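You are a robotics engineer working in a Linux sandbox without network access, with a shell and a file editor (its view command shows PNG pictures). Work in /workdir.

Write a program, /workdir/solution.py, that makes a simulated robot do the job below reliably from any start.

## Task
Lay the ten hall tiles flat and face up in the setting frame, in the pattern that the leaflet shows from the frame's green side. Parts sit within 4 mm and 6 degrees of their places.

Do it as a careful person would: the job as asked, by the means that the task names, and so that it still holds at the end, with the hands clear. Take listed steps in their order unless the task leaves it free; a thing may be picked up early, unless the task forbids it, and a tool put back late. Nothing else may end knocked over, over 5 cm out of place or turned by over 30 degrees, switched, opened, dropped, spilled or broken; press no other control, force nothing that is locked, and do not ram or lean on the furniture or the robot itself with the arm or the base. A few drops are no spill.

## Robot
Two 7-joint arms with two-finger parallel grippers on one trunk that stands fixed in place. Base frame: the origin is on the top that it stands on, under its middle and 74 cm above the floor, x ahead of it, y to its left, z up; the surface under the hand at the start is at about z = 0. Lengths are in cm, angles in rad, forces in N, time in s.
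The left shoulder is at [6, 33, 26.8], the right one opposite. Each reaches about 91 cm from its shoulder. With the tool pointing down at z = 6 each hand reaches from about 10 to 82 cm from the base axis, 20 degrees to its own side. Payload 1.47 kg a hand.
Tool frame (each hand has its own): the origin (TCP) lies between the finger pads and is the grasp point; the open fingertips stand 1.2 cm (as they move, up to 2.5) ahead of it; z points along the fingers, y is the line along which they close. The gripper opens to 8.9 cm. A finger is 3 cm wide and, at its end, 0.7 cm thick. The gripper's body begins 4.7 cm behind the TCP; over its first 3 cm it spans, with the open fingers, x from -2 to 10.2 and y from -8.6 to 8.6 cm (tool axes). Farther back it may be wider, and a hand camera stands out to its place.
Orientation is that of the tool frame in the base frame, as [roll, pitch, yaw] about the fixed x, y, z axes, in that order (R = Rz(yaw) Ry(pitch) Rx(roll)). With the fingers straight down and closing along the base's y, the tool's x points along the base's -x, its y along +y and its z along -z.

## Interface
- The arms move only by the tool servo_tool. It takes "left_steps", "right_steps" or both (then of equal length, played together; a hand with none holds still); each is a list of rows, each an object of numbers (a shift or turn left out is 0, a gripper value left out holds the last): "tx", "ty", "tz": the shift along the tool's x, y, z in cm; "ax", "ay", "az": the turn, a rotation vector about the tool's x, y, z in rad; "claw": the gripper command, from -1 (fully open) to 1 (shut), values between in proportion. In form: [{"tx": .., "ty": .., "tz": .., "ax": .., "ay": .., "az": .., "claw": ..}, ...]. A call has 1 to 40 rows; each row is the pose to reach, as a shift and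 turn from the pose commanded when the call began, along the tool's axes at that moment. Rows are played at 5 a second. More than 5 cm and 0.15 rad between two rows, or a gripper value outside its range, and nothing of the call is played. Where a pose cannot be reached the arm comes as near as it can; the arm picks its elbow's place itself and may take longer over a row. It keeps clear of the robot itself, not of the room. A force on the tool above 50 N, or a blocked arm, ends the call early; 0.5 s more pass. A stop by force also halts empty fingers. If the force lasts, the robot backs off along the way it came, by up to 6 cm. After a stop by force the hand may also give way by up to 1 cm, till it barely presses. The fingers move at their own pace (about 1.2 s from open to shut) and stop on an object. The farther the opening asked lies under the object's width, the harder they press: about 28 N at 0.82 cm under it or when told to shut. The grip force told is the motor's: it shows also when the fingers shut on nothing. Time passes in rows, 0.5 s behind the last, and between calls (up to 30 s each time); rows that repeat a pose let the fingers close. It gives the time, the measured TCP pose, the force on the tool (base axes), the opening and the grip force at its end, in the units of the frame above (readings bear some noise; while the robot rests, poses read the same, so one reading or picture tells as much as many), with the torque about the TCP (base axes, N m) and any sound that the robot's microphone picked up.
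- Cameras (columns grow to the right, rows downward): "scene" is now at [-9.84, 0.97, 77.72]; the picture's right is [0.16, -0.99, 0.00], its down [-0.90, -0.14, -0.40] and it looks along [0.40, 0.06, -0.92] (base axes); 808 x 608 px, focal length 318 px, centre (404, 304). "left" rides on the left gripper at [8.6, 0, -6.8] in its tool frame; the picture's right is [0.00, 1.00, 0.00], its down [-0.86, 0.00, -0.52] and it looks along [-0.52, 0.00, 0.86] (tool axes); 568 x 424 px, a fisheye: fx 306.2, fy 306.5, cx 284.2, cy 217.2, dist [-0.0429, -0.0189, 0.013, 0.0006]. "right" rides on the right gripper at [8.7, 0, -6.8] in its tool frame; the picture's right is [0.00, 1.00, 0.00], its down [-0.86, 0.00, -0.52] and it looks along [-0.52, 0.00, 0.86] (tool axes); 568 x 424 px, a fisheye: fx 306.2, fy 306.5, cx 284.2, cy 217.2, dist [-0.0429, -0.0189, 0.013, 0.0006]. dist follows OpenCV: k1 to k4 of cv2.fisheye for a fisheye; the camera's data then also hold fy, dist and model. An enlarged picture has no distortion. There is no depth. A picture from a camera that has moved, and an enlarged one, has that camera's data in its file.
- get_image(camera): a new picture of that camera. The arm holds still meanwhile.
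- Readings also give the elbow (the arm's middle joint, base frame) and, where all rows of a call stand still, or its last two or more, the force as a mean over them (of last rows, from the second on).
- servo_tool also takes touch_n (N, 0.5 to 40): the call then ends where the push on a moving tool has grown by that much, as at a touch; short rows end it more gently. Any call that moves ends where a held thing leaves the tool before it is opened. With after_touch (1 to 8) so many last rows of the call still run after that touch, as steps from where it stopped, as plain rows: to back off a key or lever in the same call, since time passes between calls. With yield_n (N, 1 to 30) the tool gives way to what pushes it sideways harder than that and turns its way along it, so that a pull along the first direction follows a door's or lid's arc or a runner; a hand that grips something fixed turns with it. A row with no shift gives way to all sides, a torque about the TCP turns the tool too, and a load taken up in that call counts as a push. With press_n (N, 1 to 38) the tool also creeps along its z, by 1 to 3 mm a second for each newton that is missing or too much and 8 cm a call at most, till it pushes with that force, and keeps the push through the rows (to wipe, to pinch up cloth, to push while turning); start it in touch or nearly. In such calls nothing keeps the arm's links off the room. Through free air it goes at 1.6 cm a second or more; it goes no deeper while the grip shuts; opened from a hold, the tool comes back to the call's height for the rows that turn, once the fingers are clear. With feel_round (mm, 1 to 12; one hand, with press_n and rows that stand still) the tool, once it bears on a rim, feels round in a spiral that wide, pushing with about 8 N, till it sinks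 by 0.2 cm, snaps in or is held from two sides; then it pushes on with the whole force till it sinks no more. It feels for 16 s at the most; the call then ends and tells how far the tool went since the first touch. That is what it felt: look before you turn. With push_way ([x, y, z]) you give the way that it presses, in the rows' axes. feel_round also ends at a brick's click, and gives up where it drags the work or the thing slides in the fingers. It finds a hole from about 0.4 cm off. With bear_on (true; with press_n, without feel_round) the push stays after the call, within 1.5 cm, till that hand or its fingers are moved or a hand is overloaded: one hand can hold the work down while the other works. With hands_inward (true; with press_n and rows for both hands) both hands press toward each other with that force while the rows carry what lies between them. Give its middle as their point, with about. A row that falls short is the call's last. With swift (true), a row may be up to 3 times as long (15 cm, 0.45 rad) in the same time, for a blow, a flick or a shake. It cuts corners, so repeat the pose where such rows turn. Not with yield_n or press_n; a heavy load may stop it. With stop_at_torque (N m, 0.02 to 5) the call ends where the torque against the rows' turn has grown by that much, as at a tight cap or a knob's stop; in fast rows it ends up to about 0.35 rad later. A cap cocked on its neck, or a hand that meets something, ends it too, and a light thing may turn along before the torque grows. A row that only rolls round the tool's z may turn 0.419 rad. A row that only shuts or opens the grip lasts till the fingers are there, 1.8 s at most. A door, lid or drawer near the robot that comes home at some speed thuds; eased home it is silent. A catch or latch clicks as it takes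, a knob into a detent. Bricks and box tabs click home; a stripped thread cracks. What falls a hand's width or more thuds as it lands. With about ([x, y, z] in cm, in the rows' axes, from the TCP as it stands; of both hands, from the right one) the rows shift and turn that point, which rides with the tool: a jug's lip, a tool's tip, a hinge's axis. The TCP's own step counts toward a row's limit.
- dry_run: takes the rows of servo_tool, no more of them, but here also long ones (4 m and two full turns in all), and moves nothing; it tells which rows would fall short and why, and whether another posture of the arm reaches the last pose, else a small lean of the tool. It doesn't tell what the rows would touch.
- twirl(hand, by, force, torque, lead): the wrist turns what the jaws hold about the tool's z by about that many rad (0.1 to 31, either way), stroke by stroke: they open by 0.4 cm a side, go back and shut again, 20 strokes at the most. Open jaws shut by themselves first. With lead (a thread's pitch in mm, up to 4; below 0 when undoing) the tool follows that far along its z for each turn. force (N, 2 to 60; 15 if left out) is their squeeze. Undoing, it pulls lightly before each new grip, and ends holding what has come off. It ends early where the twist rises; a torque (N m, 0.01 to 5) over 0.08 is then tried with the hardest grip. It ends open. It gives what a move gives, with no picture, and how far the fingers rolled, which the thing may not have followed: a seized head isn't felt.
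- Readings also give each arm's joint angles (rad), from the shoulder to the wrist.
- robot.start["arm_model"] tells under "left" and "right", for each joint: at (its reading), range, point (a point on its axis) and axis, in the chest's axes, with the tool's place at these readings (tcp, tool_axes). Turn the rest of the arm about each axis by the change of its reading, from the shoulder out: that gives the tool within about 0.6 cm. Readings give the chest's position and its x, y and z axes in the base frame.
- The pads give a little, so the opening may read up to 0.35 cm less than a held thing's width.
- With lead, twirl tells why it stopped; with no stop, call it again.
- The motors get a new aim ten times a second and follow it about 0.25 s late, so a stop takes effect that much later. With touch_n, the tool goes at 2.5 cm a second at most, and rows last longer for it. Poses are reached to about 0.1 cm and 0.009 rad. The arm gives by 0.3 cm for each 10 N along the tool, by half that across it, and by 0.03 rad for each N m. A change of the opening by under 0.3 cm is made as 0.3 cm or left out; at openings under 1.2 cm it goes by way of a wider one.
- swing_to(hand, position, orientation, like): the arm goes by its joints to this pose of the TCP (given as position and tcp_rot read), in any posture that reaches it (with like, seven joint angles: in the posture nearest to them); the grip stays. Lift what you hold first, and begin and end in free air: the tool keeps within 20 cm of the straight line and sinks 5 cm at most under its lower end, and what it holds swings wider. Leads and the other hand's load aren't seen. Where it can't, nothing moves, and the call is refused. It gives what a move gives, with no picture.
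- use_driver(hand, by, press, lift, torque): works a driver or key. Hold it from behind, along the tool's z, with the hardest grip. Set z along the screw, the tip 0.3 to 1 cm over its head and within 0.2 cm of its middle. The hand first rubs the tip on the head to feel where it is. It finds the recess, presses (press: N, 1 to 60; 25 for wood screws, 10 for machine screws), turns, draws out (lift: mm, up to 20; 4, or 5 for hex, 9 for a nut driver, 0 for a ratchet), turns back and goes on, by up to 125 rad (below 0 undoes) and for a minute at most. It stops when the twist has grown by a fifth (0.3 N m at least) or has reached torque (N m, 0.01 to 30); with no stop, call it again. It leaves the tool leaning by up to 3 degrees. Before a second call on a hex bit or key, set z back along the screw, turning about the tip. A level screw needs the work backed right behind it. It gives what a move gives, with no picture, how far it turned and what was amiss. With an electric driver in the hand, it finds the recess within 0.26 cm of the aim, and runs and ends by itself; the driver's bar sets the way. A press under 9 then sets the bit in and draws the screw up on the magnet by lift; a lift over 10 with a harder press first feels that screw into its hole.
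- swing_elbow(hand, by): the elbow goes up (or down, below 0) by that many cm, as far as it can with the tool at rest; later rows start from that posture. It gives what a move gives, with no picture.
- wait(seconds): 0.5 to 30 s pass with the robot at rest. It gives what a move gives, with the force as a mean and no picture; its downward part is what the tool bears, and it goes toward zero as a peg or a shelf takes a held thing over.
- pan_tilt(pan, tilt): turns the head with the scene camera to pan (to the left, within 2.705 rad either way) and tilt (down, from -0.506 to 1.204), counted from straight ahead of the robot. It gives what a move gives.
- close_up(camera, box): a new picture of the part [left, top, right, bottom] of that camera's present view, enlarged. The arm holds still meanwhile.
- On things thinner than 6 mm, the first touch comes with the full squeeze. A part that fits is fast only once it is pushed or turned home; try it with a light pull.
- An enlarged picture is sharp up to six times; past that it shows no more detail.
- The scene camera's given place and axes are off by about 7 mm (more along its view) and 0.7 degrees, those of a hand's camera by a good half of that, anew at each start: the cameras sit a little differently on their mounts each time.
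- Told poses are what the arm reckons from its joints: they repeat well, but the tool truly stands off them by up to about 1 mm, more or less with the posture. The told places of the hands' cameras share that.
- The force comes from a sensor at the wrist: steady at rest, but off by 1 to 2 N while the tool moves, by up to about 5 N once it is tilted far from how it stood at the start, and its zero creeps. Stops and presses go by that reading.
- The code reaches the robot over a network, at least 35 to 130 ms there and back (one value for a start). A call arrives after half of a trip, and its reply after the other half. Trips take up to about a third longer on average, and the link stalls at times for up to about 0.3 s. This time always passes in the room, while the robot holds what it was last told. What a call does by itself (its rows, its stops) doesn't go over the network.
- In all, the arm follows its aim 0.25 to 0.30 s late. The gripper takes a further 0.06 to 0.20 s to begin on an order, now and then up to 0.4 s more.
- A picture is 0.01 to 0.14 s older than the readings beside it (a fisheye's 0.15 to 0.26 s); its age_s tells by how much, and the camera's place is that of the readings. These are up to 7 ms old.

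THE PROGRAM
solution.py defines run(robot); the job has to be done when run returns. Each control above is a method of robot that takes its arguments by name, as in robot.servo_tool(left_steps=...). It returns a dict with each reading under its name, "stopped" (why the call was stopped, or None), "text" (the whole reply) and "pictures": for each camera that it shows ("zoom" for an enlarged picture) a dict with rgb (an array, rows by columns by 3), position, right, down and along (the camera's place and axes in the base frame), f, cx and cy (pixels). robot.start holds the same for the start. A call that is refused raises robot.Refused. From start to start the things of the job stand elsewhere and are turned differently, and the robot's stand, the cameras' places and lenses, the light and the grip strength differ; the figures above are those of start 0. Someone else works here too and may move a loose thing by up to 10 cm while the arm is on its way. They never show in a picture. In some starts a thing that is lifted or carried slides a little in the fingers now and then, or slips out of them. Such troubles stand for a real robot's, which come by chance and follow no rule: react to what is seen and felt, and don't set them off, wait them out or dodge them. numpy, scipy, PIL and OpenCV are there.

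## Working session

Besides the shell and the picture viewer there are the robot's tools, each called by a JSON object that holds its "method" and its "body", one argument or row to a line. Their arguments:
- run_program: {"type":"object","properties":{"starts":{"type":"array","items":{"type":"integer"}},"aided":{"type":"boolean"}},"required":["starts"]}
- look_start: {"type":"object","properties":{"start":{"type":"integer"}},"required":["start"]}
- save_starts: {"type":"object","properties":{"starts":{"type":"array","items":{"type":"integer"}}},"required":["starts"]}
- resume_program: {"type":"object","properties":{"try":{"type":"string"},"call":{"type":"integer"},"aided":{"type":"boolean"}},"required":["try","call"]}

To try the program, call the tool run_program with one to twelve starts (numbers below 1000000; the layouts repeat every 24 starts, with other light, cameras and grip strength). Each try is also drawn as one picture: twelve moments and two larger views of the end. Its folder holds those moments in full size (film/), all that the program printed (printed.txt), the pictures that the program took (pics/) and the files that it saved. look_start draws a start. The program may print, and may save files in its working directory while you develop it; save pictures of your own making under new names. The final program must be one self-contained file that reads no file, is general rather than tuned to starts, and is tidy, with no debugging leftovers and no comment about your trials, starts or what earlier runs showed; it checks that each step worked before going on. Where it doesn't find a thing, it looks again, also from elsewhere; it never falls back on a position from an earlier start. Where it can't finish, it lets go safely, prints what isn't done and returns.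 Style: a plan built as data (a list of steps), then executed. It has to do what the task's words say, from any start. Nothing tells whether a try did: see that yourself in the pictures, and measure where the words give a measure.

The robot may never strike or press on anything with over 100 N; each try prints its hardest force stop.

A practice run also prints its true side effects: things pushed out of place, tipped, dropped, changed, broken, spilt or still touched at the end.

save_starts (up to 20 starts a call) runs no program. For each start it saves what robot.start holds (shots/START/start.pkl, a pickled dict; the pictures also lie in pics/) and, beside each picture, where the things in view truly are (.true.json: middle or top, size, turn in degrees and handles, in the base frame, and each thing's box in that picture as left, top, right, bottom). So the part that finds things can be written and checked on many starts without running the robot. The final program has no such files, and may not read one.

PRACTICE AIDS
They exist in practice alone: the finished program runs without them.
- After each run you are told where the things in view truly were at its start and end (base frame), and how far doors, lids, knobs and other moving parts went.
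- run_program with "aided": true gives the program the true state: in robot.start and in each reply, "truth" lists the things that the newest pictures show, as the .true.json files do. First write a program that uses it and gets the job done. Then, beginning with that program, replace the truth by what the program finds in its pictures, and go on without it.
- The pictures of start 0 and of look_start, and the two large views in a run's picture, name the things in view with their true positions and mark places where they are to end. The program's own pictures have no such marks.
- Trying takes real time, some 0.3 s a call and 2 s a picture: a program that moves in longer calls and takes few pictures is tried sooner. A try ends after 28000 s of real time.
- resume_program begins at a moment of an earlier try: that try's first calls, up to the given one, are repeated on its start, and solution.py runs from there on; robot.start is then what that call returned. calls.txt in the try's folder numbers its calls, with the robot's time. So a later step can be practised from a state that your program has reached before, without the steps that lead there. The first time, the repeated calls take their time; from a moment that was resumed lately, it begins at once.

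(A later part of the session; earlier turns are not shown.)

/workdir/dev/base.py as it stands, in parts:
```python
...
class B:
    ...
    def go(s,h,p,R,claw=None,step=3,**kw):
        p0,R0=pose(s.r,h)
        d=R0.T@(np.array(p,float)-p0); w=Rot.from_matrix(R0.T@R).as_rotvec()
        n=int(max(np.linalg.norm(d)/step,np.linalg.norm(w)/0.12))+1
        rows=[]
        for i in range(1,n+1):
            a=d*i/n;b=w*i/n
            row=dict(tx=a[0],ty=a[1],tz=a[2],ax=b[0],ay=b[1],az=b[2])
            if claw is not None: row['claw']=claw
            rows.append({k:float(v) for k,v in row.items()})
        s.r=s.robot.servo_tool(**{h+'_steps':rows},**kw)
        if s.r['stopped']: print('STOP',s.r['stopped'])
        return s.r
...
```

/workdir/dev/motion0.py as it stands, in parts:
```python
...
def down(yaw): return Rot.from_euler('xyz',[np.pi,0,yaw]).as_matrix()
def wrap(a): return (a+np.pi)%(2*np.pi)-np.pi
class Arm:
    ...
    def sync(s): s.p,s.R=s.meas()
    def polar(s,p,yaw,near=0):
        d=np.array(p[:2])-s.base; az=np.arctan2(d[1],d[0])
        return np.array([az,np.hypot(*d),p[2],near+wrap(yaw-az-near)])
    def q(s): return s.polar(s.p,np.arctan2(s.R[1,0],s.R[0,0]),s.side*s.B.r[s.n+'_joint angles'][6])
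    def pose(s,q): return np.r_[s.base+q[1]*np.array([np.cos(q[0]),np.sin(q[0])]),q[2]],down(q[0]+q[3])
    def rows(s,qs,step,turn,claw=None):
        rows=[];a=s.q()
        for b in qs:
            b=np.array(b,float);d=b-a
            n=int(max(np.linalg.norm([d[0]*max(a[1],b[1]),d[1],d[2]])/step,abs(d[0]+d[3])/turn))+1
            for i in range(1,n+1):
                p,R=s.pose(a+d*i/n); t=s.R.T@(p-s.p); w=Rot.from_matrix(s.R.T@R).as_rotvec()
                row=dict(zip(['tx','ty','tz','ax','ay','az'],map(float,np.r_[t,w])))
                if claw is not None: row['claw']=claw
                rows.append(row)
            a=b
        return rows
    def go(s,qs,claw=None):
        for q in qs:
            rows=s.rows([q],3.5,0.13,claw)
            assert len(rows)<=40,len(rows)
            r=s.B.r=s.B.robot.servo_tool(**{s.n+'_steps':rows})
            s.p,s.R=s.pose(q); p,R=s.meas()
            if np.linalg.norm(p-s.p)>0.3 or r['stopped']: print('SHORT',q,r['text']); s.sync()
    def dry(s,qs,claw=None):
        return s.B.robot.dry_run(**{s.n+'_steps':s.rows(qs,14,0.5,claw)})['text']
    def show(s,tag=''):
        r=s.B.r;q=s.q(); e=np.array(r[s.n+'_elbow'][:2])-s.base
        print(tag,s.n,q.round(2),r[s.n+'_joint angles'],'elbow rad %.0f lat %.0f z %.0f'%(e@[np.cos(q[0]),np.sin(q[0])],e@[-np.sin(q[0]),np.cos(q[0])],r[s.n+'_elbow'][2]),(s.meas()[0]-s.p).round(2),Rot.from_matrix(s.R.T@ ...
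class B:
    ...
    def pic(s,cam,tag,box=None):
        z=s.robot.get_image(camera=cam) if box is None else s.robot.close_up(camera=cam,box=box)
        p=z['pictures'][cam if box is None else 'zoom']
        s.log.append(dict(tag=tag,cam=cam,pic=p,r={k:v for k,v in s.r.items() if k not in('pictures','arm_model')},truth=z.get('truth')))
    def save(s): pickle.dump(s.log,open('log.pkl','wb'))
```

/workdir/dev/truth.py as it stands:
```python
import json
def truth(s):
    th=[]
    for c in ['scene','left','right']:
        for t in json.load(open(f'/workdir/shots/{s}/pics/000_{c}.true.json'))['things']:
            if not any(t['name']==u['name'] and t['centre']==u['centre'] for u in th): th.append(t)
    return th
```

```bash
cd /workdir; head -24 runs/007_start0/printed.txt | cut -c1-220; grep -B4 NONE runs/007_start0/printed.txt | cut -c1-250; grep -E ' 1$' runs/007_start0/printed.txt;  grep -oE 'row [0-9]+: [^;]*' runs/007_start0/printed.txt | sed 's/row [0-9]*: //' | sort | uniq -c; python3 -c "
import cv2,numpy as np,pickle
L=pickle.load(open('runs/007_start0/log.pkl','rb'))
f=[l['pic']['rgb'] for l in L]
a=np.vstack([np.hstack([f[0],f[1]]),np.hstack([f[3],f[4]])])
s=np.zeros((848,808,3),np.uint8); s[:608]=f[2]
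cv2.imwrite('dev/v.png',np.hstack([a,s])[...,::-1])
"
```

```text
start left [-0.26 41.49 24.34 -2.89] [1.426, -0.414, -1.037, 2.187, -0.38, 1.199, -2.569] elbow rad 0 lat 10 z 55 [0. 0. 0.] [0. 0. 0.]
 left [-0.26 32.   45.   -2.89] [1.293, -0.623, -0.607, 1.805, -0.356, 1.848, -2.466] elbow rad -4 lat 13 z 53 [-0.03 -0.02 -0.03] [ 0.002 -0.004  0.   ]
park left [-0.4 22.  55.  -0. ] [0.464, -0.534, -0.03, 1.536, -0.016, 2.135, 0.028] elbow rad -10 lat 1 z 55 [-0.01 -0.06 -0.02] [-0.002  0.003  0.003]
start right [ 0.34 42.78 25.01  2.8 ] [1.765, -0.56, -1.201, 2.112, -0.541, 1.295, -2.356] elbow rad 3 lat -14 z 53 [0. 0. 0.] [0. 0. 0.]
 right [ 0.34 32.   45.    2.8 ] [1.527, -0.688, -0.66, 1.794, -0.424, 1.892, -2.295] elbow rad -3 lat -15 z 52 [-0.06 -0.    0.03] [-0.002 -0.002  0.002]
park right [ 0.4 22.  55.  -0. ] [0.661, -0.545, -0.117, 1.538, -0.073, 2.138, 0.126] elbow rad -10 lat -3 z 55 [-0.01 -0.02 -0.02] [-0.001  0.005  0.004]
 right [ 0.3 40.  20.  -0. ] [0.637, -0.211, -0.323, 2.339, -0.077, 1.004, 0.061] elbow rad -1 lat -2 z 57 [-0.04 -0.   -0.05] [ 0.002  0.002 -0.   ]
 right [ 0.3 40.  20.   1. ] [0.717, -0.218, -0.398, 2.339, -0.099, 1.005, -0.918] elbow rad -1 lat -3 z 57 [-0.03  0.01 -0.02] [-0.002  0.002  0.   ]
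 right [ 0.3 40.  20.   2. ] [0.869, -0.236, -0.543, 2.339, -0.141, 1.009, -1.885] elbow rad -1 lat -4 z 56 [-0.06  0.03 -0.01] [-0.002  0.002  0.   ]
 right [ 0.3 40.  20.   2.5] [0.92, -0.244, -0.588, 2.335, -0.157, 1.016, -2.372] elbow rad -1 lat -4 z 56 [-0.02  0.03  0.08] [-0.002  0.    -0.001]
 right [ 0.3 40.  20.   2.8] [0.951, -0.248, -0.62, 2.334, -0.166, 1.016, -2.665] elbow rad -1 lat -4 z 56 [0.01 0.04 0.05] [-0.002  0.    -0.   ]
 right [ 0.3 40.  20.   3.1] [0.984, -0.251, -0.649, 2.334, -0.176, 1.018, -2.955] elbow rad -0 lat -5 z 56 [-0.03  0.05 -0.01] [-0.002  0.002  0.002]
 right [ 0.3 40.  20.   3.3] [1.267, -0.33, -0.904, 2.328, -0.298, 1.042, -3.058] elbow rad -0 lat -8 z 56 [-0.03  0.04  0.02] [-0.002  0.    -0.002]
 right [ 0.3 40.  20.   2. ] [1.021, -0.26, -0.684, 2.334, -0.192, 1.019, -1.84] elbow rad -1 lat -5 z 56 [ 0.01 -0.    0.04] [-0.002 -0.     0.005]
 right [ 0.3 40.  20.  -0. ] [0.768, -0.22, -0.447, 2.335, -0.112, 1.009, 0.098] elbow rad -1 lat -3 z 56 [0.01 0.03 0.01] [0.001 0.    0.007]
 right [ 0.3 40.  20.  -1.5] [0.642, -0.213, -0.326, 2.339, -0.08, 1.004, 1.569] elbow rad -1 lat -2 z 56 [-0.    0.02  0.01] [0.002 0.    0.004]
 right [ 0.3 40.  20.  -2.5] [0.515, -0.206, -0.204, 2.34, -0.052, 1.0, 2.543] elbow rad -1 lat -1 z 56 [-0.    0.03  0.03] [ 0.004 -0.002  0.001]
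 right [ 0.3 40.  20.  -2.8] [0.478, -0.204, -0.168, 2.339, -0.044, 1.002, 2.836] elbow rad -1 lat -1 z 57 [-0.    0.04  0.03] [ 0.004 -0.002  0.   ]
 right [ 0.3 40.  20.  -3.1] [0.079, -0.204, 0.213, 2.339, 0.047, 1.002, 3.06] elbow rad -1 lat 1 z 56 [ 0.01 -0.01 -0.01] [ 0.004 -0.002 -0.001]
 right [ 0.3 40.  20.  -3.3] [-0.667, -0.33, 0.904, 2.328, 0.3, 1.04, 3.054] elbow rad -0 lat 8 z 56 [0.04 0.02 0.03] [-0.001 -0.002 -0.001]
 right [ 0.3 40.  20.  -2. ] [-0.435, -0.262, 0.696, 2.335, 0.197, 1.019, 1.834] elbow rad -0 lat 5 z 56 [-0.01 -0.04 -0.01] [-0.     0.    -0.005]
 right [ 0.3 40.  20.   0. ] [-0.157, -0.222, 0.438, 2.339, 0.11, 1.004, -0.087] elbow rad -1 lat 3 z 56 [-0.01  0.06 -0.05] [-0.002  0.002 -0.001]
 right [ 1.1  22.   14.    2.94] [0.97, -0.881, 0.15, 2.986, 0.133, 1.028, -3.039] elbow rad -19 lat 3 z 50 [-0.06  0.01 -0.06] [-0.    -0.007  0.002]
park right [ 0.4 22.  55.  -0. ] [-0.003, -0.555, 0.176, 1.536, 0.117, 2.147, -0.185] elbow rad -10 lat 5 z 54 [-0.1  -0.02  0.02] [0.004 0.005 0.004]
    left [-1.28  9.08  3.4  -1.98] left hand would fall short: row 7, 8, 9 (row 7: the arm would meet the robot's body; short by 3.7 cm and 0.07 rad; no clear posture reaches the last pose from here)
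    left [-1.28  9.08  3.4   1.16] left hand would fall short: row 5, 6, 7 (row 5: the arm would meet the robot's body; short by 2.8 cm and 0.052 rad; no clear posture reaches the last pose from here)
    right [ 1.53 57.36  3.4   1.49] right hand would fall short: row 6, 7, 8, 9 (row 6: the arm would meet the other arm; short by 9.7 cm and 0.175 rad; no clear posture reaches the last pose from here)
    right [ 1.53 57.36  3.4  -1.65] right hand would fall short: row 6, 7, 8, 9 (row 6: the arm would meet the other arm; short by 9.6 cm and 0.175 rad; no clear posture reaches the last pose from here)
0 cre 8.6 24.3 173.0 NONE
--
    left [-1.43 54.74  3.4  -2.55] left hand would fall short: row 9, 10, 11, 12 (row 9: the arm would meet the robot's body; short by 9.5 cm and 0.175 rad; no clear posture reaches the last pose from here; it does with the tool turned by [-0.175, 0.
    left [-1.43 54.74  3.4   0.59] left hand would fall short: row 6, 7, 8, 9 (row 6: the arm would meet the other arm; short by 4.6 cm and 0.087 rad; no clear posture reaches the last pose from here; it does with the tool turned by [-0.262, 0.017, 0
    right [ 0.99 14.09  3.4   1.31] right hand would fall short: row 8 (row 8: joint 2, 4 at its end (1 is at the shoulder); short by 6.1 cm and 0.0 rad; no clear posture reaches the last pose from here; it does with the tool turned by [-0.175, 0.192
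    right [ 0.99 14.09  3.4  -1.83] right hand would fall short: row 7 (row 7: joint 2, 4 at its end (1 is at the shoulder); short by 6.1 cm and 0.0 rad; no clear posture reaches the last pose from here; it does with the tool turned by [-0.192, -0.17
0 bla 13.7 -21.2 132.0 NONE
--
    left [-1.58 51.3   3.4  -0.29] left hand would fall short: row 7, 8, 9 (row 7: the arm would meet the other arm; short by 6.1 cm and 0.105 rad; no clear posture reaches the last pose from here; it does with the tool turned by [-0.227, -0.122, 0.0
    left [-1.58 51.3   3.4   2.85] left hand would fall short: row 8, 9, 10 (row 8: the arm would meet the other arm; short by 5.0 cm and 0.087 rad; no clear posture reaches the last pose from here; it does with the tool turned by [-0.07, -0.244, 0.0
    right [ 1.6  14.71  3.4   2.82] right hand would fall short: row 9, 10, 11 (row 9: the arm would meet the robot's body; short by 2.3 cm and 0.07 rad; no clear posture reaches the last pose from here; it does with the tool turned by [-0.227, -0.12
    right [ 1.6  14.71  3.4  -0.32] right hand would fall short: row 7 (row 7: joint 2, 4 at its end (1 is at the shoulder); short by 5.5 cm and 0.0 rad; another posture of the arm reaches the last pose)
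3 cre 5.6 -18.3 -107.0 NONE
--
    right [ 1.41 54.53  3.4  -0.39] right hand would fall short: row 6, 7, 8, 9 (row 6: the arm would meet the other arm; short by 3.7 cm and 0.07 rad; another posture of the arm reaches the last pose)
    right [ 1.41 54.53  3.4   1.18] right hand would fall short: row 6, 7, 8, 9 (row 6: the arm would meet the other arm; short by 3.5 cm and 0.07 rad; no clear posture reaches the last pose from here; it does with the tool turned by [0.14, 0.227, 0.
    right [ 1.41 54.53  3.4   2.75] right hand would fall short: row 9, 10, 11, 12 (row 9: the arm would meet the other arm; short by 3.8 cm and 0.07 rad; another posture of the arm reaches the last pose)
    right [ 1.41 54.53  3.4  -1.97] right hand would fall short: row 6, 7, 8, 9 (row 6: the arm would meet the other arm; short by 3.7 cm and 0.07 rad; another posture of the arm reaches the last pose)
4 blu 14.9 20.8 58.0 NONE
    left [ 0.35 14.71  3.4   1.09] left hand would fall short: row 8 (row 8: joint 2, 4 at its end (1 is at the shoulder); short by 5.5 cm and 0.0 rad; another posture of the arm reaches the last pose)
    left [ 0.35 14.71  3.4  -2.05] left hand would fall short: row 7 (row 7: joint 2, 4 at its end (1 is at the shoulder); short by 5.5 cm and 0.0 rad; another posture of the arm reaches the last pose)
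    right [ 1.38 72.43  3.4   0.07] right hand would fall short: row 9 (row 9: the arm would meet the other arm; short by 3.0 cm and 0.0 rad; another posture of the arm reaches the last pose)
    right [ 1.38 72.43  3.4  -3.07] right hand would fall short: row 11 (row 11: the arm would meet the other arm; short by 3.4 cm and 0.0 rad; another posture of the arm reaches the last pose)
4 cre 19.8 38.1 83.0 NONE
--
    right [ 0.37 19.72  3.4   2.84] every row is in reach
5 cre 24.4 -25.9 4.0 2
    left [ 1.06 13.61  3.4   3.04] left hand would fall short: row 11, 12, 13 (row 11: the arm would meet the robot's body; short by 0.7 cm and 0.0 rad; no clear posture reaches the last pose from here; it does with the tool turned by [-0.524, -0.087
    left [ 1.06 13.61  3.4  -0.1 ] left hand would fall short: row 8 (row 8: joint 2, 4 at its end (1 is at the shoulder); short by 7.0 cm and 0.0 rad; another posture of the arm reaches the last pose)
5 bla 12.6 44.9 -125.0 NONE
--
    left [-0.14 16.96  3.4  -2.64] left hand would fall short: row 8 (row 8: joint 2, 4 at its end (1 is at the shoulder); short by 1.5 cm and 0.0 rad; another posture of the arm reaches the last pose)
    left [-0.14 16.96  3.4   0.5 ] left hand would fall short: row 5 (row 5: joint 2, 4 at its end (1 is at the shoulder); short by 1.5 cm and 0.0 rad; another posture of the arm reaches the last pose)
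    right [ 1.31 65.88  3.4   2.2 ] right hand would fall short: row 8, 9, 10, 11 (row 8: the arm would meet the other arm; short by 3.0 cm and 0.052 rad; another posture of the arm reaches the last pose)
    right [ 1.31 65.88  3.4  -0.95] right hand would fall short: row 6, 7, 8, 9 (row 6: the arm would meet the other arm; short by 2.6 cm and 0.035 rad; another posture of the arm reaches the last pose)
6 bla 22.8 30.7 -159.0 NONE
--
    right [ 1.42 48.82  3.4  -1.98] every row is in reach
6 bla 13.1 15.3 148.0 2
    right [-0.84 14.87  3.4   2.99] right hand would fall short: row 7, 8 (row 7: the arm would meet the robot's body; short by 10.8 cm and 0.0 rad; no clear posture reaches the last pose from here; it does with the tool turned by [0.105, 0.506, 0.0]
    right [-0.84 14.87  3.4  -0.15] right hand would fall short: row 8 (row 8: joint 2, 4 at its end (1 is at the shoulder); short by 5.5 cm and 0.0 rad; another posture of the arm reaches the last pose)
7 bla 15.9 -44.1 123.0 NONE
--
    left [-1.54 53.22  3.4   0.39] left hand would fall short: row 7, 8, 9 (row 7: the arm would meet the other arm; short by 8.3 cm and 0.157 rad; no clear posture reaches the last pose from here; it does with the tool turned by [-0.244, 0.087, 0.0]
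    left [-1.54 53.22  3.4  -2.75] left hand would fall short: row 10, 11, 12 (row 10: the arm would meet the other arm; short by 8.3 cm and 0.157 rad; no clear posture reaches the last pose from here; it does with the tool turned by [-0.105, 0.244, 
    right [ 1.45 12.89  3.4  -2.61] right hand would fall short: row 8, 9 (row 8: the arm would meet the robot's body; short by 10.7 cm and 0.0 rad; no clear posture reaches the last pose from here; it does with the tool turned by [-0.244, 0.087, 0.0
    right [ 1.45 12.89  3.4   0.54] right hand would fall short: row 7 (row 7: joint 2, 4 at its end (1 is at the shoulder); short by 7.7 cm and 0.0 rad; another posture of the arm reaches the last pose)
7 cre 7.5 -20.2 -66.0 NONE
--
    right [ 1.36 67.53  3.4  -2.62] right hand would fall short: row 7, 8, 9, 10 (row 7: the arm would meet the other arm; short by 4.7 cm and 0.07 rad; no clear posture reaches the last pose from here; it does with the tool turned by [0.122, 0.227, 
    right [ 1.36 67.53  3.4  -1.05] right hand would fall short: row 6, 7, 8, 9 (row 6: the arm would meet the other arm; short by 5.0 cm and 0.07 rad; another posture of the arm reaches the last pose)
    right [ 1.36 67.53  3.4   0.52] right hand would fall short: row 6, 7, 8, 9 (row 6: the arm would meet the other arm; short by 5.2 cm and 0.07 rad; no clear posture reaches the last pose from here; it does with the tool turned by [0.122, 0.227, 0
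    right [ 1.36 67.53  3.4   2.09] right hand would fall short: row 8, 9, 10, 11 (row 8: the arm would meet the other arm; short by 5.5 cm and 0.087 rad; no clear posture reaches the last pose from here; it does with the tool turned by [0.244, 0.471
8 blu 19.8 33.1 -72.0 NONE
--
    left [-1.38 60.99  3.4  -0.12] left hand would fall short: row 6, 7, 8, 9 (row 6: the arm would meet the other arm; short by 5.0 cm and 0.087 rad; no clear posture reaches the last pose from here; it does with the tool turned by [-0.262, -0.017, 
    left [-1.38 60.99  3.4   3.02] left hand would fall short: row 8, 9, 10, 11 (row 8: the arm would meet the other arm; short by 5.0 cm and 0.087 rad; no clear posture reaches the last pose from here; it does with the tool turned by [-0.017, 0.262,
    right [ 0.49 13.02  3.4  -1.99] right hand would fall short: row 7, 8 (row 7: the arm would meet the robot's body; short by 1.5 cm and 0.0 rad; no clear posture reaches the last pose from here; it does with the tool turned by [-0.262, -0.017, 0.0
    right [ 0.49 13.02  3.4   1.15] right hand would fall short: row 7 (row 7: the arm would meet the robot's body; short by 10.5 cm and 0.0 rad; no clear posture reaches the last pose from here; it does with the tool turned by [-0.017, 0.262, 0.0] r
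8 cre 17.5 -26.9 -86.0 NONE
    left [-1.6  15.11  3.4   1.41] left hand would fall short: row 7 (row 7: joint 2, 4 at its end (1 is at the shoulder); short by 4.9 cm and 0.0 rad; another posture of the arm reaches the last pose)
    left [-1.6  15.11  3.4  -1.73] left hand would fall short: row 9 (row 9: joint 2, 4 at its end (1 is at the shoulder); short by 4.9 cm and 0.0 rad; another posture of the arm reaches the last pose)
    right [ 1.58 50.9   3.4  -1.77] right hand would fall short: row 7, 8, 9 (row 7: the arm would meet the other arm; short by 1.1 cm and 0.017 rad; no clear posture reaches the last pose from here; it does with the tool turned by [0.262, -0.052, 0.
    right [ 1.58 50.9   3.4   1.37] right hand would fall short: row 7, 8, 9 (row 7: the arm would meet the other arm; short by 4.7 cm and 0.087 rad; no clear posture reaches the last pose from here; it does with the tool turned by [-0.14, 0.209, 0.0
8 bla 5.5 17.9 -11.0 NONE
--
    right [ 1.36 54.62  3.4  -0.4 ] right hand would fall short: row 6, 7, 8 (row 6: the arm would meet the other arm; short by 10.4 cm and 0.192 rad; another posture of the arm reaches the last pose)
    right [ 1.36 54.62  3.4   1.17] right hand would fall short: row 6, 7, 8 (row 6: the arm would meet the other arm; short by 10.4 cm and 0.192 rad; no clear posture reaches the last pose from here; it does with the tool turned by [-0.052, 0.262, 0
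    right [ 1.36 54.62  3.4   2.74] right hand would fall short: row 9, 10, 11 (row 9: the arm would meet the other arm; short by 10.6 cm and 0.192 rad; another posture of the arm reaches the last pose)
    right [ 1.36 54.62  3.4  -1.97] right hand would fall short: row 6, 7, 8 (row 6: the arm would meet the other arm; short by 10.4 cm and 0.192 rad; another posture of the arm reaches the last pose)
9 red 17.5 20.4 55.0 NONE
--
    left [-1.53 51.34  3.4   1.13] left hand would fall short: row 7, 8, 9 (row 7: the arm would meet the other arm; short by 4.9 cm and 0.087 rad; no clear posture reaches the last pose from here; it does with the tool turned by [-0.244, -0.105, 0.0
    left [-1.53 51.34  3.4  -2.01] left hand would fall short: row 9, 10, 11 (row 9: the arm would meet the other arm; short by 6.9 cm and 3.805 rad; no clear posture reaches the last pose from here; it does with the tool turned by [-0.244, 0.105, 0.
    right [ 1.44 14.82  3.4  -1.84] right hand would fall short: row 7 (row 7: joint 2, 4 at its end (1 is at the shoulder); short by 5.3 cm and 0.0 rad; another posture of the arm reaches the last pose)
    right [ 1.44 14.82  3.4   1.3 ] right hand would fall short: row 8 (row 8: joint 2, 4 at its end (1 is at the shoulder); short by 5.3 cm and 0.0 rad; another posture of the arm reaches the last pose)
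12 cre 7.9 -18.3 -23.0 NONE
--
    left [-0.2  12.24  3.4   2.87] left hand would fall short: row 9, 10, 11 (row 9: the arm would meet the robot's body; short by 0.6 cm and 0.0 rad; no clear posture reaches the last pose from here)
    left [-0.2  12.24  3.4  -0.27] left hand would fall short: row 6 (row 6: the arm would meet the robot's body; short by 10.8 cm and 0.0 rad; no clear posture reaches the last pose from here; it does with the tool turned by [-0.227, 0.122, 0.0] rad
    right [ 1.38 64.72  3.4   1.29] right hand would fall short: row 6, 7, 8, 9 (row 6: the arm would meet the other arm; short by 5.7 cm and 0.087 rad; no clear posture reaches the last pose from here)
    right [ 1.38 64.72  3.4  -1.86] right hand would fall short: row 6, 7, 8, 9 (row 6: the arm would meet the other arm; short by 5.4 cm and 0.087 rad; no clear posture reaches the last pose from here; it does with the tool turned by [0.122, 0.227, 
13 bla 18.0 30.6 153.0 NONE
--
    left [-0.56 11.46  3.4  -1.48] left hand would fall short: row 6, 7, 8 (row 6: the arm would meet the robot's body; short by 2.1 cm and 0.0 rad; no clear posture reaches the last pose from here)
    left [-0.56 11.46  3.4   1.66] left hand would fall short: row 5, 6, 7 (row 5: the arm would meet the robot's body; short by 1.7 cm and 0.0 rad; no clear posture reaches the last pose from here)
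    right [ 1.41 60.68  3.4   2.83] right hand would fall short: row 9, 10, 11, 12 (row 9: the arm would meet the other arm; short by 6.9 cm and 0.105 rad; no clear posture reaches the last pose from here)
    right [ 1.41 60.68  3.4  -0.31] right hand would fall short: row 6, 7, 8, 9 (row 6: the arm would meet the other arm; short by 6.2 cm and 0.105 rad; no clear posture reaches the last pose from here)
14 bla 15.7 26.9 -117.0 NONE
--
    right [ 0.85 15.37  3.4   2.23] right hand would fall short: row 10 (row 10: joint 2, 4 at its end (1 is at the shoulder); short by 4.6 cm and 0.0 rad; another posture of the arm reaches the last pose)
    right [ 0.85 15.37  3.4  -2.49] right hand would fall short: row 9 (row 9: joint 4, 7 at its end (1 is at the shoulder); short by 7.3 cm and 0.0 rad; another posture of the arm reaches the last pose)
    right [ 0.85 15.37  3.4  -0.92] right hand would fall short: row 7 (row 7: joint 2, 4 at its end (1 is at the shoulder); short by 4.6 cm and 0.0 rad; another posture of the arm reaches the last pose)
    right [ 0.85 15.37  3.4   0.66] right hand would fall short: row 7 (row 7: joint 2, 4 at its end (1 is at the shoulder); short by 4.6 cm and 0.0 rad; another posture of the arm reaches the last pose)
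15 red 16.2 -21.5 176.0 NONE
--
    right [ 1.48 43.77  3.4  -3.1 ] every row is in reach
15 bla 9.9 10.6 87.0 4
    right [-0.71 13.75  3.4  -1.33] right hand would fall short: row 8, 9 (row 8: the arm would meet the robot's body; short by 9.4 cm and 0.0 rad; no clear posture reaches the last pose from here; it does with the tool turned by [0.122, 0.227, 0.0] 
    right [-0.71 13.75  3.4   1.81] right hand would fall short: row 7, 8 (row 7: the arm would meet the robot's body; short by 8.4 cm and 0.0 rad; no clear posture reaches the last pose from here; it does with the tool turned by [0.122, 0.227, 0.0] 
15 bla 16.4 -42.0 -117.0 NONE
--
    left [-1.32 61.12  3.4   0.39] left hand would fall short: row 6, 7, 8 (row 6: the arm would meet the other arm; short by 11.5 cm and 0.192 rad; another posture of the arm reaches the last pose)
    left [-1.32 61.12  3.4  -2.75] left hand would fall short: row 9, 10, 11 (row 9: the arm would meet the other arm; short by 13.1 cm and 0.209 rad; another posture of the arm reaches the last pose)
    right [ 0.42 16.65  3.4  -1.35] right hand would fall short: row 7 (row 7: joint 2, 4 at its end (1 is at the shoulder); short by 2.3 cm and 0.0 rad; another posture of the arm reaches the last pose)
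    right [ 0.42 16.65  3.4   1.8 ] right hand would fall short: row 8 (row 8: joint 2, 4 at its end (1 is at the shoulder); short by 2.3 cm and 0.0 rad; another posture of the arm reaches the last pose)
16 cre 21.2 -26.2 -53.0 NONE
--
    left [-1.52 12.72  3.4  -1.26] left hand would fall short: row 7, 8 (row 7: the arm would meet the robot's body; short by 10.6 cm and 0.0 rad; no clear posture reaches the last pose from here; it does with the tool turned by [0.244, 0.087, 0.0] r
    left [-1.52 12.72  3.4   1.88] left hand would fall short: row 6, 7 (row 6: the arm would meet the robot's body; short by 9.6 cm and 0.0 rad; no clear posture reaches the last pose from here; it does with the tool turned by [0.244, 0.087, 0.0] ra
    right [ 1.56 53.3   3.4   1.95] right hand would fall short: row 8, 9, 10 (row 8: the arm would meet the other arm; short by 4.3 cm and 0.07 rad; no clear posture reaches the last pose from here; it does with the tool turned by [0.244, 0.087, 0.0
    right [ 1.56 53.3   3.4  -1.19] right hand would fall short: row 7, 8, 9 (row 7: the arm would meet the other arm; short by 4.3 cm and 0.07 rad; no clear posture reaches the last pose from here; it does with the tool turned by [0.244, 0.087, 0.0]
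16 bla 6.7 20.3 -159.0 NONE
    left [-1.37 57.27  3.4  -1.01] left hand would fall short: row 6, 7, 8 (row 6: the arm would meet the other arm; short by 13.0 cm and 0.227 rad; no clear posture reaches the last pose from here; it does with the tool turned by [-0.175, 0.192, 0.0
    left [-1.37 57.27  3.4   2.14] left hand would fall short: row 6, 7, 8 (row 6: the arm would meet the other arm; short by 13.0 cm and 0.227 rad; another posture of the arm reaches the last pose)
    right [ 0.71 15.17  3.4  -3.08] right hand would fall short: row 9, 10 (row 9: the arm would meet the robot's body; short by 9.6 cm and 0.0 rad; no clear posture reaches the last pose from here; it does with the tool turned by [-0.175, 0.192, 0.0
    right [ 0.71 15.17  3.4   0.06] right hand would fall short: row 6 (row 6: joint 2, 4 at its end (1 is at the shoulder); short by 4.9 cm and 0.0 rad; another posture of the arm reaches the last pose)
17 cre 17.5 -23.1 -136.0 NONE
    left [-0.82 14.5   3.4  -2.64] left hand would fall short: row 10, 11 (row 10: the arm would meet the robot's body; short by 5.6 cm and 0.0 rad; no clear posture reaches the last pose from here; it does with the tool turned by [0.087, 0.244, 0.0]
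    left [-0.82 14.5   3.4   0.51] left hand would fall short: row 7 (row 7: joint 2, 4 at its end (1 is at the shoulder); short by 5.8 cm and 0.0 rad; another posture of the arm reaches the last pose)
    right [ 1.39 56.28  3.4   1.43] right hand would fall short: row 6, 7, 8, 9 (row 6: the arm would meet the other arm; short by 4.5 cm and 0.087 rad; no clear posture reaches the last pose from here; it does with the tool turned by [0.087, 0.244, 
    right [ 1.39 56.28  3.4  -1.71] right hand would fall short: row 6, 7, 8, 9 (row 6: the arm would meet the other arm; short by 4.4 cm and 0.07 rad; another posture of the arm reaches the last pose)
17 cre 15.9 22.4 162.0 NONE
--
    left [-0.54 16.28  3.4   0.76] left hand would fall short: row 6 (row 6: joint 2, 4 at its end (1 is at the shoulder); short by 2.5 cm and 0.0 rad; another posture of the arm reaches the last pose)
    left [-0.54 16.28  3.4  -2.38] left hand would fall short: row 10 (row 10: joint 2, 4 at its end (1 is at the shoulder); short by 2.5 cm and 0.0 rad; another posture of the arm reaches the last pose)
    right [ 1.33 59.37  3.4  -1.11] right hand would fall short: row 6, 7, 8 (row 6: the arm would meet the other arm; short by 11.8 cm and 0.192 rad; another posture of the arm reaches the last pose)
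    right [ 1.33 59.37  3.4   2.04] right hand would fall short: row 8, 9, 10 (row 8: the arm would meet the other arm; short by 11.7 cm and 0.192 rad; another posture of the arm reaches the last pose)
18 bla 20.0 24.7 13.0 NONE
--
    left [-1.56 52.5   3.4  -2.33] left hand would fall short: row 8, 9, 10, 11 (row 8: the arm would meet the robot's body; short by 0.6 cm and 0.314 rad; no clear posture reaches the last pose from here; it does with the tool turned by [-0.175, -0.
    left [-1.56 52.5   3.4   0.81] left hand would fall short: row 7, 8, 9 (row 7: the arm would meet the other arm; short by 7.9 cm and 0.14 rad; no clear posture reaches the last pose from here; it does with the tool turned by [-0.175, -0.192, 0.0]
    right [ 1.54 13.51  3.4   0.85] right hand would fall short: row 7 (row 7: joint 2, 4 at its end (1 is at the shoulder); short by 7.1 cm and 0.0 rad; another posture of the arm reaches the last pose)
    right [ 1.54 13.51  3.4  -2.29] right hand would fall short: row 8 (row 8: joint 4, 7 at its end (1 is at the shoulder); short by 7.9 cm and 0.0 rad; another posture of the arm reaches the last pose)
18 cre 6.4 -19.5 137.0 NONE
--
    left [-1.5  52.52  3.4  -1.18] left hand would fall short: row 7, 8, 9 (row 7: the arm would meet the other arm; short by 7.7 cm and 0.157 rad; no clear posture reaches the last pose from here; it does with the tool turned by [-0.227, -0.122, 0.0
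    left [-1.5  52.52  3.4   1.96] left hand would fall short: row 7, 8, 9 (row 7: the arm would meet the other arm; short by 3.0 cm and 0.052 rad; no clear posture reaches the last pose from here; it does with the tool turned by [-0.227, -0.122, 0.0
    right [ 1.32 14.04  3.4   2.28] right hand would fall short: row 8, 9, 10 (row 8: the arm would meet the robot's body; short by 0.7 cm and 0.489 rad; another posture of the arm reaches the last pose)
    right [ 1.32 14.04  3.4  -0.87] right hand would fall short: row 7 (row 7: joint 2, 4 at its end (1 is at the shoulder); short by 6.4 cm and 0.0 rad; another posture of the arm reaches the last pose)
19 cre 9.5 -19.4 -154.0 NONE
    left [-0.71 17.02  3.4  -1.02] left hand would fall short: row 6 (row 6: the arm would meet the robot's body; short by 0.8 cm and 0.0 rad; another posture of the arm reaches the last pose)
    left [-0.71 17.02  3.4   2.12] left hand would fall short: row 7 (row 7: the arm would meet the robot's body; short by 0.8 cm and 0.0 rad; another posture of the arm reaches the last pose)
    right [ 1.34 56.4   3.4  -3.07] right hand would fall short: row 8, 9, 10 (row 8: the arm would meet the other arm; short by 11.0 cm and 0.192 rad; another posture of the arm reaches the last pose)
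    right [ 1.34 56.4   3.4   0.07] right hand would fall short: row 6, 7, 8 (row 6: the arm would meet the other arm; short by 10.9 cm and 0.175 rad; another posture of the arm reaches the last pose)
19 bla 18.9 21.9 -99.0 NONE
--
    left [-1.58 51.5   3.4  -1.14] left hand would fall short: row 7, 8, 9 (row 7: the arm would meet the other arm; short by 11.4 cm and 0.227 rad; no clear posture reaches the last pose from here; it does with the tool turned by [-0.244, -0.105, 0.
    left [-1.58 51.5   3.4   2.  ] left hand would fall short: row 7, 8, 9 (row 7: the arm would meet the other arm; short by 6.3 cm and 0.122 rad; no clear posture reaches the last pose from here; it does with the tool turned by [-0.087, -0.244, 0.0
    right [ 1.62 14.52  3.4   1.94] right hand would fall short: row 7, 8, 9 (row 7: the arm would meet the robot's body; short by 1.0 cm and 0.576 rad; another posture of the arm reaches the last pose)
    right [ 1.62 14.52  3.4  -1.2 ] right hand would fall short: row 7 (row 7: joint 2, 4 at its end (1 is at the shoulder); short by 5.8 cm and 0.0 rad; another posture of the arm reaches the last pose)
20 bla 5.3 -18.5 -156.0 NONE
--
    left [-1.55 38.91  3.4  -1.19] left hand would fall short: row 8 (row 8: the arm would meet the robot's body; short by 2.7 cm and 0.0 rad; no clear posture reaches the last pose from here)
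    left [-1.55 38.91  3.4   1.95] left hand would fall short: row 7 (row 7: the arm would meet the robot's body; short by 2.5 cm and 0.0 rad; no clear posture reaches the last pose from here)
    right [ 1.54 27.11  3.4   2.  ] right hand would fall short: row 8, 9 (row 8: joint 2, 7 at its end (1 is at the shoulder); short by 3.7 cm and 0.0 rad; no clear posture reaches the last pose from here)
    right [ 1.54 27.11  3.4  -1.14] right hand would fall short: row 7 (row 7: the arm would meet the robot's body; short by 1.2 cm and 0.0 rad; no clear posture reaches the last pose from here)
23 bla 6.7 -5.9 -157.0 NONE
2 bla 22.0 34.0 174.0 1
16 bla 19.2 19.8 -81.0 1
21 cre -4.7 11.6 -174.0 1
     42 joint 2, 4 at its end (1 is at the shoulder)
      4 joint 2, 7 at its end (1 is at the shoulder)
      4 joint 4, 7 at its end (1 is at the shoulder)
      1 joint 7 at its end (1 is at the shoulder)
      5 the arm is stretched
     98 the arm would meet the other arm
     47 the arm would meet the robot's body
```

View /workdir/dev/v.png

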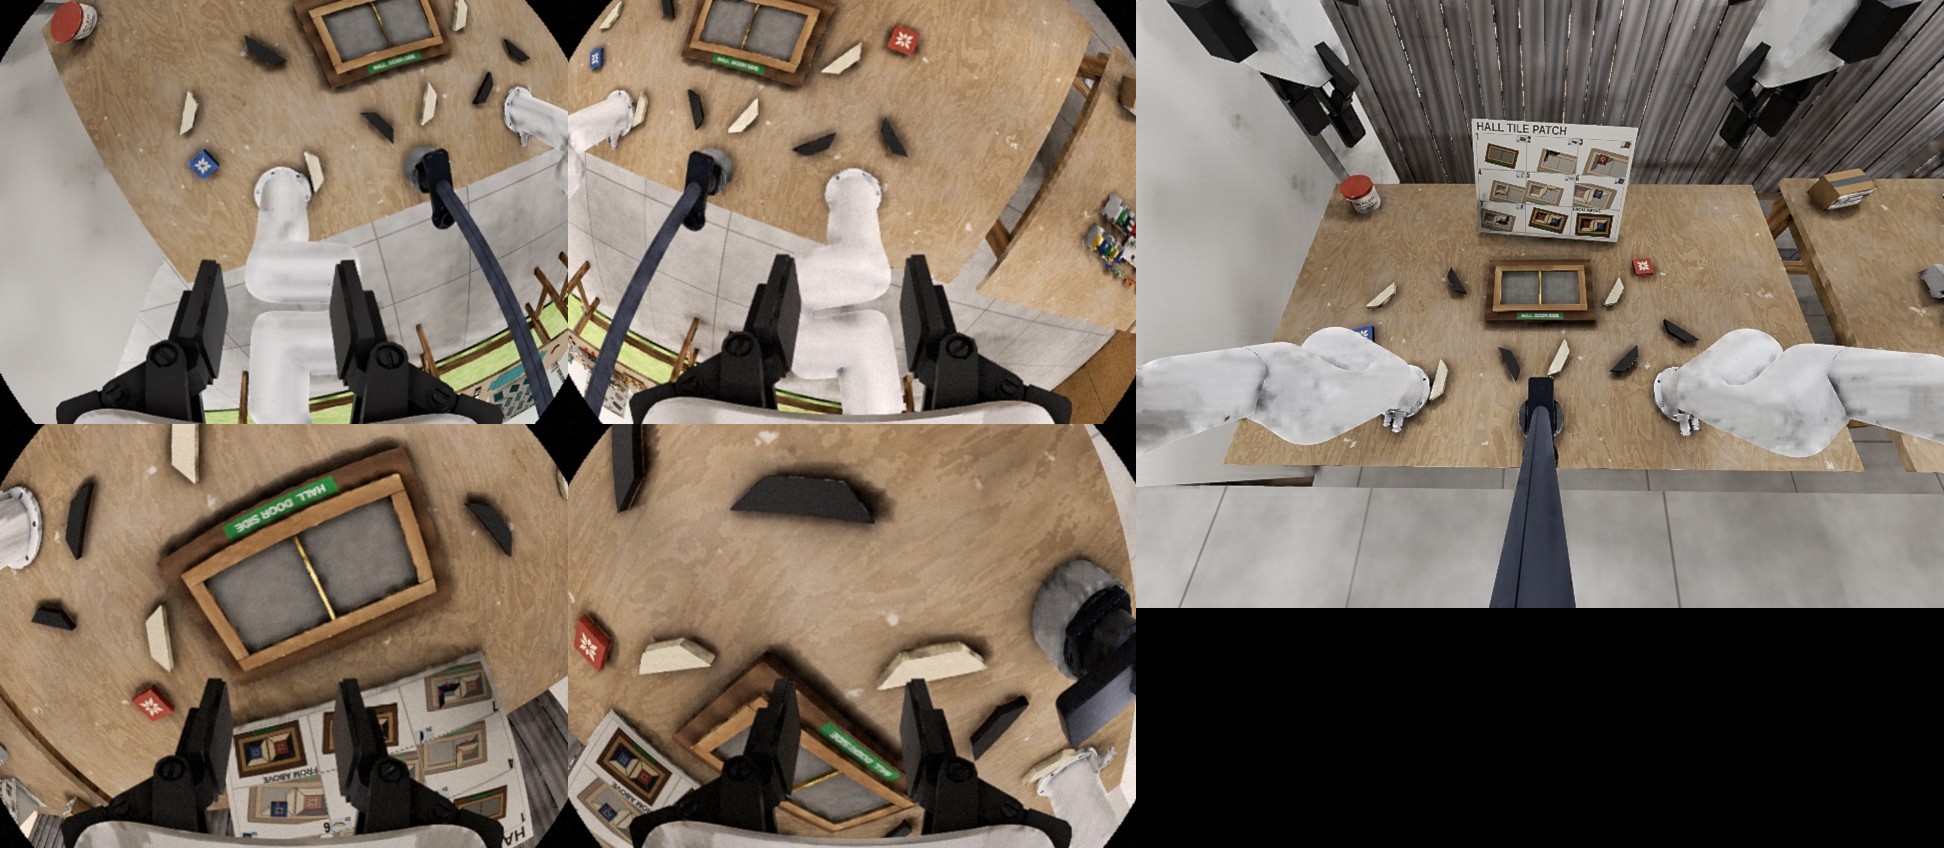

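```bash
cd /workdir; python3 - <<'E'
s=open('dev/motion0.py').read()
s=s.replace("def polar(s,p,yaw,near=0):","def polar(s,p,yaw,near=0,lean=(0,0)):").replace("near+wrap(yaw-az-near)])","near+wrap(yaw-az-near),*lean])")
s=s.replace("    def q(s): return s.polar(s.p,np.arctan2(s.R[1,0],s.R[0,0]),s.side*s.B.r[s.n+'_joint angles'][6])",
"""    def q(s):
        up=-s.R[:,2]; l=up[:2]/np.sinc(np.arccos(np.clip(up[2],-1,1))/np.pi); R=Rot.from_rotvec([l[1],-l[0],0]).as_matrix()@s.R
        return s.polar(s.p,np.arctan2(R[1,0],R[0,0]),s.side*s.B.r[s.n+'_joint angles'][6],l)""")
s=s.replace(",down(q[0]+q[3])",",Rot.from_rotvec([-q[5],q[4],0]).as_matrix()@down(q[0]+q[3])")
s=s.replace("b=np.array(b,float);d=b-a","b=np.r_[b,0,0][:6];d=b-a").replace("abs(d[0]+d[3])/turn","np.linalg.norm([d[0]+d[3],d[4],d[5]])/turn")
s=s.replace("def go(s,qs,claw=None):","def go(s,qs,claw=None,step=3.5,**kw):").replace("rows=s.rows([q],3.5,0.13,claw)","q=np.r_[q,0,0][:6]; rows=s.rows([q],step,0.13,claw)").replace("rows})\n            s.p","rows},**kw)\n            s.p")
s=s.replace("print('SHORT',q,r['text'])","print('SHORT',q,p,r['stopped'],r['text'].split('clock')[0],r['text'].split('head pan')[1][20:])")
open('dev/motion0.py','w').write(s)
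E
cat dev/motion0.py > solution.py; cd dev; python3 - >> ../solution.py <<'E'
from truth import truth
T=[(s,t['centre'][0],t['centre'][1],t['yaw']) for s in range(24) for t in truth(s) if t['name'].endswith('frame')]
print('FRAMES=',T)
E
cd ..; cat >> solution.py <<'E'
def run(robot):
    np.set_printoptions(precision=2,suppress=True,linewidth=200)
    b=B(robot)
    park=lambda a:[-0.4*a.side,22,57,0]
    for a in (b.L,b.R):
        q=a.q(); a.go([[q[0],32,45,q[3]],park(a)],claw=1)
    for a,xy,phi,th in [(b.L,[8.6,24.3],np.pi/2,0.6),(b.R,[13.7,-21.2],0,0.42)]:
        d=np.array(xy)-a.base; d/=np.linalg.norm(d); az=np.arctan2(d[1],d[0])
        edge=0.7 if phi else 1.5
        out=2.44*np.sin(th)-edge*np.cos(th); h=1.6+2.44*np.cos(th)+edge*np.sin(th)
        c=np.array(xy)+d*out
        q=a.polar([*c,h],az+phi,0,d*th); hi=q+[0,1,3,0,0,0]
        mid=np.array([az*0.5,30,15,phi,*(d*th*.5)])
        print(a.dry([mid,hi,q],1))
        a.go([mid,hi]); a.show('hover'); b.pic(a.n,'drag')
        a.go([q+[0,0,1,0,0,0]]); a.go([q-[0,0,0.5,0,0,0]],step=0.1,touch_n=4); a.show('touch'); print(q,b.r[a.n+'_contact_force'])
        q=a.q(); q[2]-=0.1; a.go([q]); print(b.r[a.n+'_contact_force'])
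        e=a.polar([*(c+d*5+[9,0]),q[2]],az+phi,phi,d*th)
        a.go([e],step=0.8); a.show('dragged'); print('aim',c+d*5+[9,0]-d*out,b.r[a.n+'_contact_force']); b.pic(a.n,'drag')
        a.go([e+[0,0,6,0,0,0]]); b.pic(a.n,'drag')
        a.go([[az*0.5,30,20,0],park(a)])
    for s,x,y,yaw in FRAMES:
        out=[]
        for u,v,t in [(bu+du,dv,t) for bu in(-5.4,5.4) for du,dv,t in[(-3.85,0,90),(0,3.85,0),(0,0,0),(3.85,0,90),(0,-3.85,0)]]:
            c=np.array([x,y])+Rot.from_euler('z',yaw,degrees=True).apply([u,v,0])[:2]
            d=min(np.hypot(c[0]-6,c[1]-33),np.hypot(c[0]-6,c[1]+33))
            if d>26 and np.hypot(*c)>22: continue
            res=''
            for a in (b.L,b.R):
                res+=' '+a.n[0]+'%.0f:'%np.hypot(*(a.base-c))
                if np.hypot(*(a.base-c))>73: continue
                for f in [0,180]:
                    q=a.polar([*c,5.3],np.radians(yaw+f+t)); hi=q.copy(); hi[2]=8
                    mid=hi.copy(); mid[0]=np.clip(q[0],-0.6,0.6); mid[1]=35; mid[2]=12
                    tx=a.dry([mid,hi,q],claw=0.3)
                    res+='+' if tx.startswith('every') else ('o' if 'other arm' in tx else 'b' if 'body' in tx else 'j')
            out.append(res)
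        print(s,'|'.join(out))
    b.save()
E
```

```text
(no output)
```

{"method": "run_program", "body": {
  "starts": [0],
  "aided": true
}}

```text
start 0: the program ran to its end; ended at 61 s after 148 calls; force stops 0; side effects: none; picture: runs/008_start0/film.png
truly, at the start (base frame, cm): tile setting frame middle [33.8, 0.6, 1.3], turned -89.0 degrees; red flower tile middle [41.4, -28.7, 0.8], turned -85.0 degrees; black mitred tile middle [13.2, 7.5, 0.8], turned -152.0 degrees; black mitred tile middle [21.2, -35.3, 0.8], turned 54.0 degrees; cream mitred tile middle [32.6, -20.1, 0.8], turned 150.0 degrees; cream mitred tile middle [31.0, 43.2, 0.8], turned 141.0 degrees; blue flower tile middle [19.6, 45.9, 0.8], turned -165.0 degrees; cream mitred tile middle [8.6, 24.3, 0.8], turned 173.0 degrees; cream mitred tile middle [14.2, -4.8, 0.8], turned 154.0 degrees; black mitred tile middle [36.0, 24.3, 0.8], turned 32.0 degrees; black mitred tile middle [13.7, -21.2, 0.8], turned 132.0 degrees; hall tile leaflet middle [62.0, -2.2, 13.3], turned -95.0 degrees; tile sealer tub middle [66.0, 57.0, 3.8], turned -76.0 degrees
truly, at the end (base frame, cm): tile setting frame middle [33.8, 0.6, 1.3], turned -89.0 degrees; red flower tile middle [41.4, -28.7, 0.8], turned -85.0 degrees; black mitred tile middle [13.2, 7.5, 0.8], turned -152.0 degrees; black mitred tile middle [21.2, -35.3, 0.8], turned 54.0 degrees; cream mitred tile middle [32.6, -20.1, 0.8], turned 150.0 degrees; cream mitred tile middle [31.0, 43.2, 0.8], turned 141.0 degrees; blue flower tile middle [19.6, 45.9, 0.8], turned -165.0 degrees; cream mitred tile middle [19.1, 19.6, 0.8], turned 174.0 degrees; cream mitred tile middle [14.2, -4.8, 0.8], turned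 154.0 degrees; black mitred tile middle [36.0, 24.3, 0.8], turned 32.0 degrees; black mitred tile middle [25.2, -17.2, 0.8], turned 133.0 degrees
 reach
hover left [-1.28 10.88  7.01  1.57  0.17 -0.57] [0.677, -0.518, 0.7, 2.957, 0.295, 1.237, 1.302] elbow rad -7 lat -9 z 54 [-0.05  0.01 -0.02] [-0.  0.  0.]
SHORT [-1.28  9.88  3.51  1.57  0.17 -0.57] [ 8.8  23.52  3.87] stopped in row 15 (left hand): the force on the tool changed by as much as was asked; the commanded pose now lies on the row's line, as far along as the tool got  7]
stopped in row 15 (left hand): the force on the tool changed by as much as was asked; the commanded pose now lies on the row's line, as far along as the tool got
touch left [-1.28  9.88  3.87  1.57  0.17 -0.57] [0.648, -0.396, 0.75, 3.007, 0.3, 1.072, 1.332] elbow rad -4 lat -8 z 55 [0. 0. 0.] [0. 0. 0.]
[-1.28  9.88  4.01  1.57  0.17 -0.57] [0.2, 0.0, 0.6]
[-0.2, 0.2, 4.2]
dragged left [-0.82 19.47  3.77  1.11  0.17 -0.57] [0.318, -0.019, 0.672, 2.717, -0.176, 1.03, 1.417] elbow rad 5 lat -1 z 56 [-0.    0.03  0.09] [ 0. -0. -0.]
aim [19.03 19.51] [-1.8, -0.4, 4.0]
every row is in reach
hover right [ 0.99 14.72  7.44 -0.    0.23  0.35] [0.99, -0.508, 0.005, 2.974, 0.0, 1.089, 0.005] elbow rad -10 lat 0 z 55 [ 0.05  0.1  -0.05] [-0.    0.01  0.  ]
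SHORT [ 0.99 13.72  3.94  0.    0.23  0.35] [ 13.58 -21.38   4.43] stopped in row 13 (right hand): the force on the tool changed by as much as was asked; the commanded pose now lies on the row's line, as far along as the tool got  7]
stopped in row 13 (right hand): the force on the tool changed by as much as was asked; the commanded pose now lies on the row's line, as far along as the tool got
touch right [ 0.99 13.87  4.43 -0.    0.23  0.35] [0.986, -0.419, 0.009, 3.03, 0.003, 0.946, 0.002] elbow rad -7 lat 0 z 56 [0. 0. 0.] [0. 0. 0.]
[ 0.99 13.72  4.44  0.    0.23  0.35] [0.0, 0.1, 0.5]
[-0.4, -0.9, 4.0]
dragged right [ 0.68 24.81  4.33  0.31  0.23  0.35] [0.843, -0.033, -0.086, 2.67, -0.12, 0.92, -0.143] elbow rad 4 lat 0 z 56 [-0.07  0.04  0.1 ] [ 0. -0. -0.]
aim [ 25.43 -17.01] [-2.0, 0.4, 4.1]
0 
1  l22:++ r59:++| l24:++ r63:++| l25:++ r60:++
2 
3  l74: r23:++| l77: r20:++| l73:jj r19:++| l72:++ r15:jj| l69:++ r19:++
4 
5  l25:++ r68:++| l25:++ r64:++| l26:++ r60:++| l21:++ r63:++| l25:++ r53:++
6 
7  l38:++ r31:++| l36:++ r37:++| l39:++ r33:++| l43:++ r30:++
8 
9 
10  l23:++ r67:++
11 
12 
13 
14 
15 
16 
17  l34:++ r39:++
18  l57:b+ r19:++| l51:++ r23:++| l55:++ r23:++| l58:++ r24:++
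19 
20 
21 
22  l21:++ r69:++| l26:++ r74:| l25:++ r70:++| l25:++ r66:++
23  l63:++ r20:++| l58:++ r23:++| l62:++ r23:++| l66:++ r25:++
```

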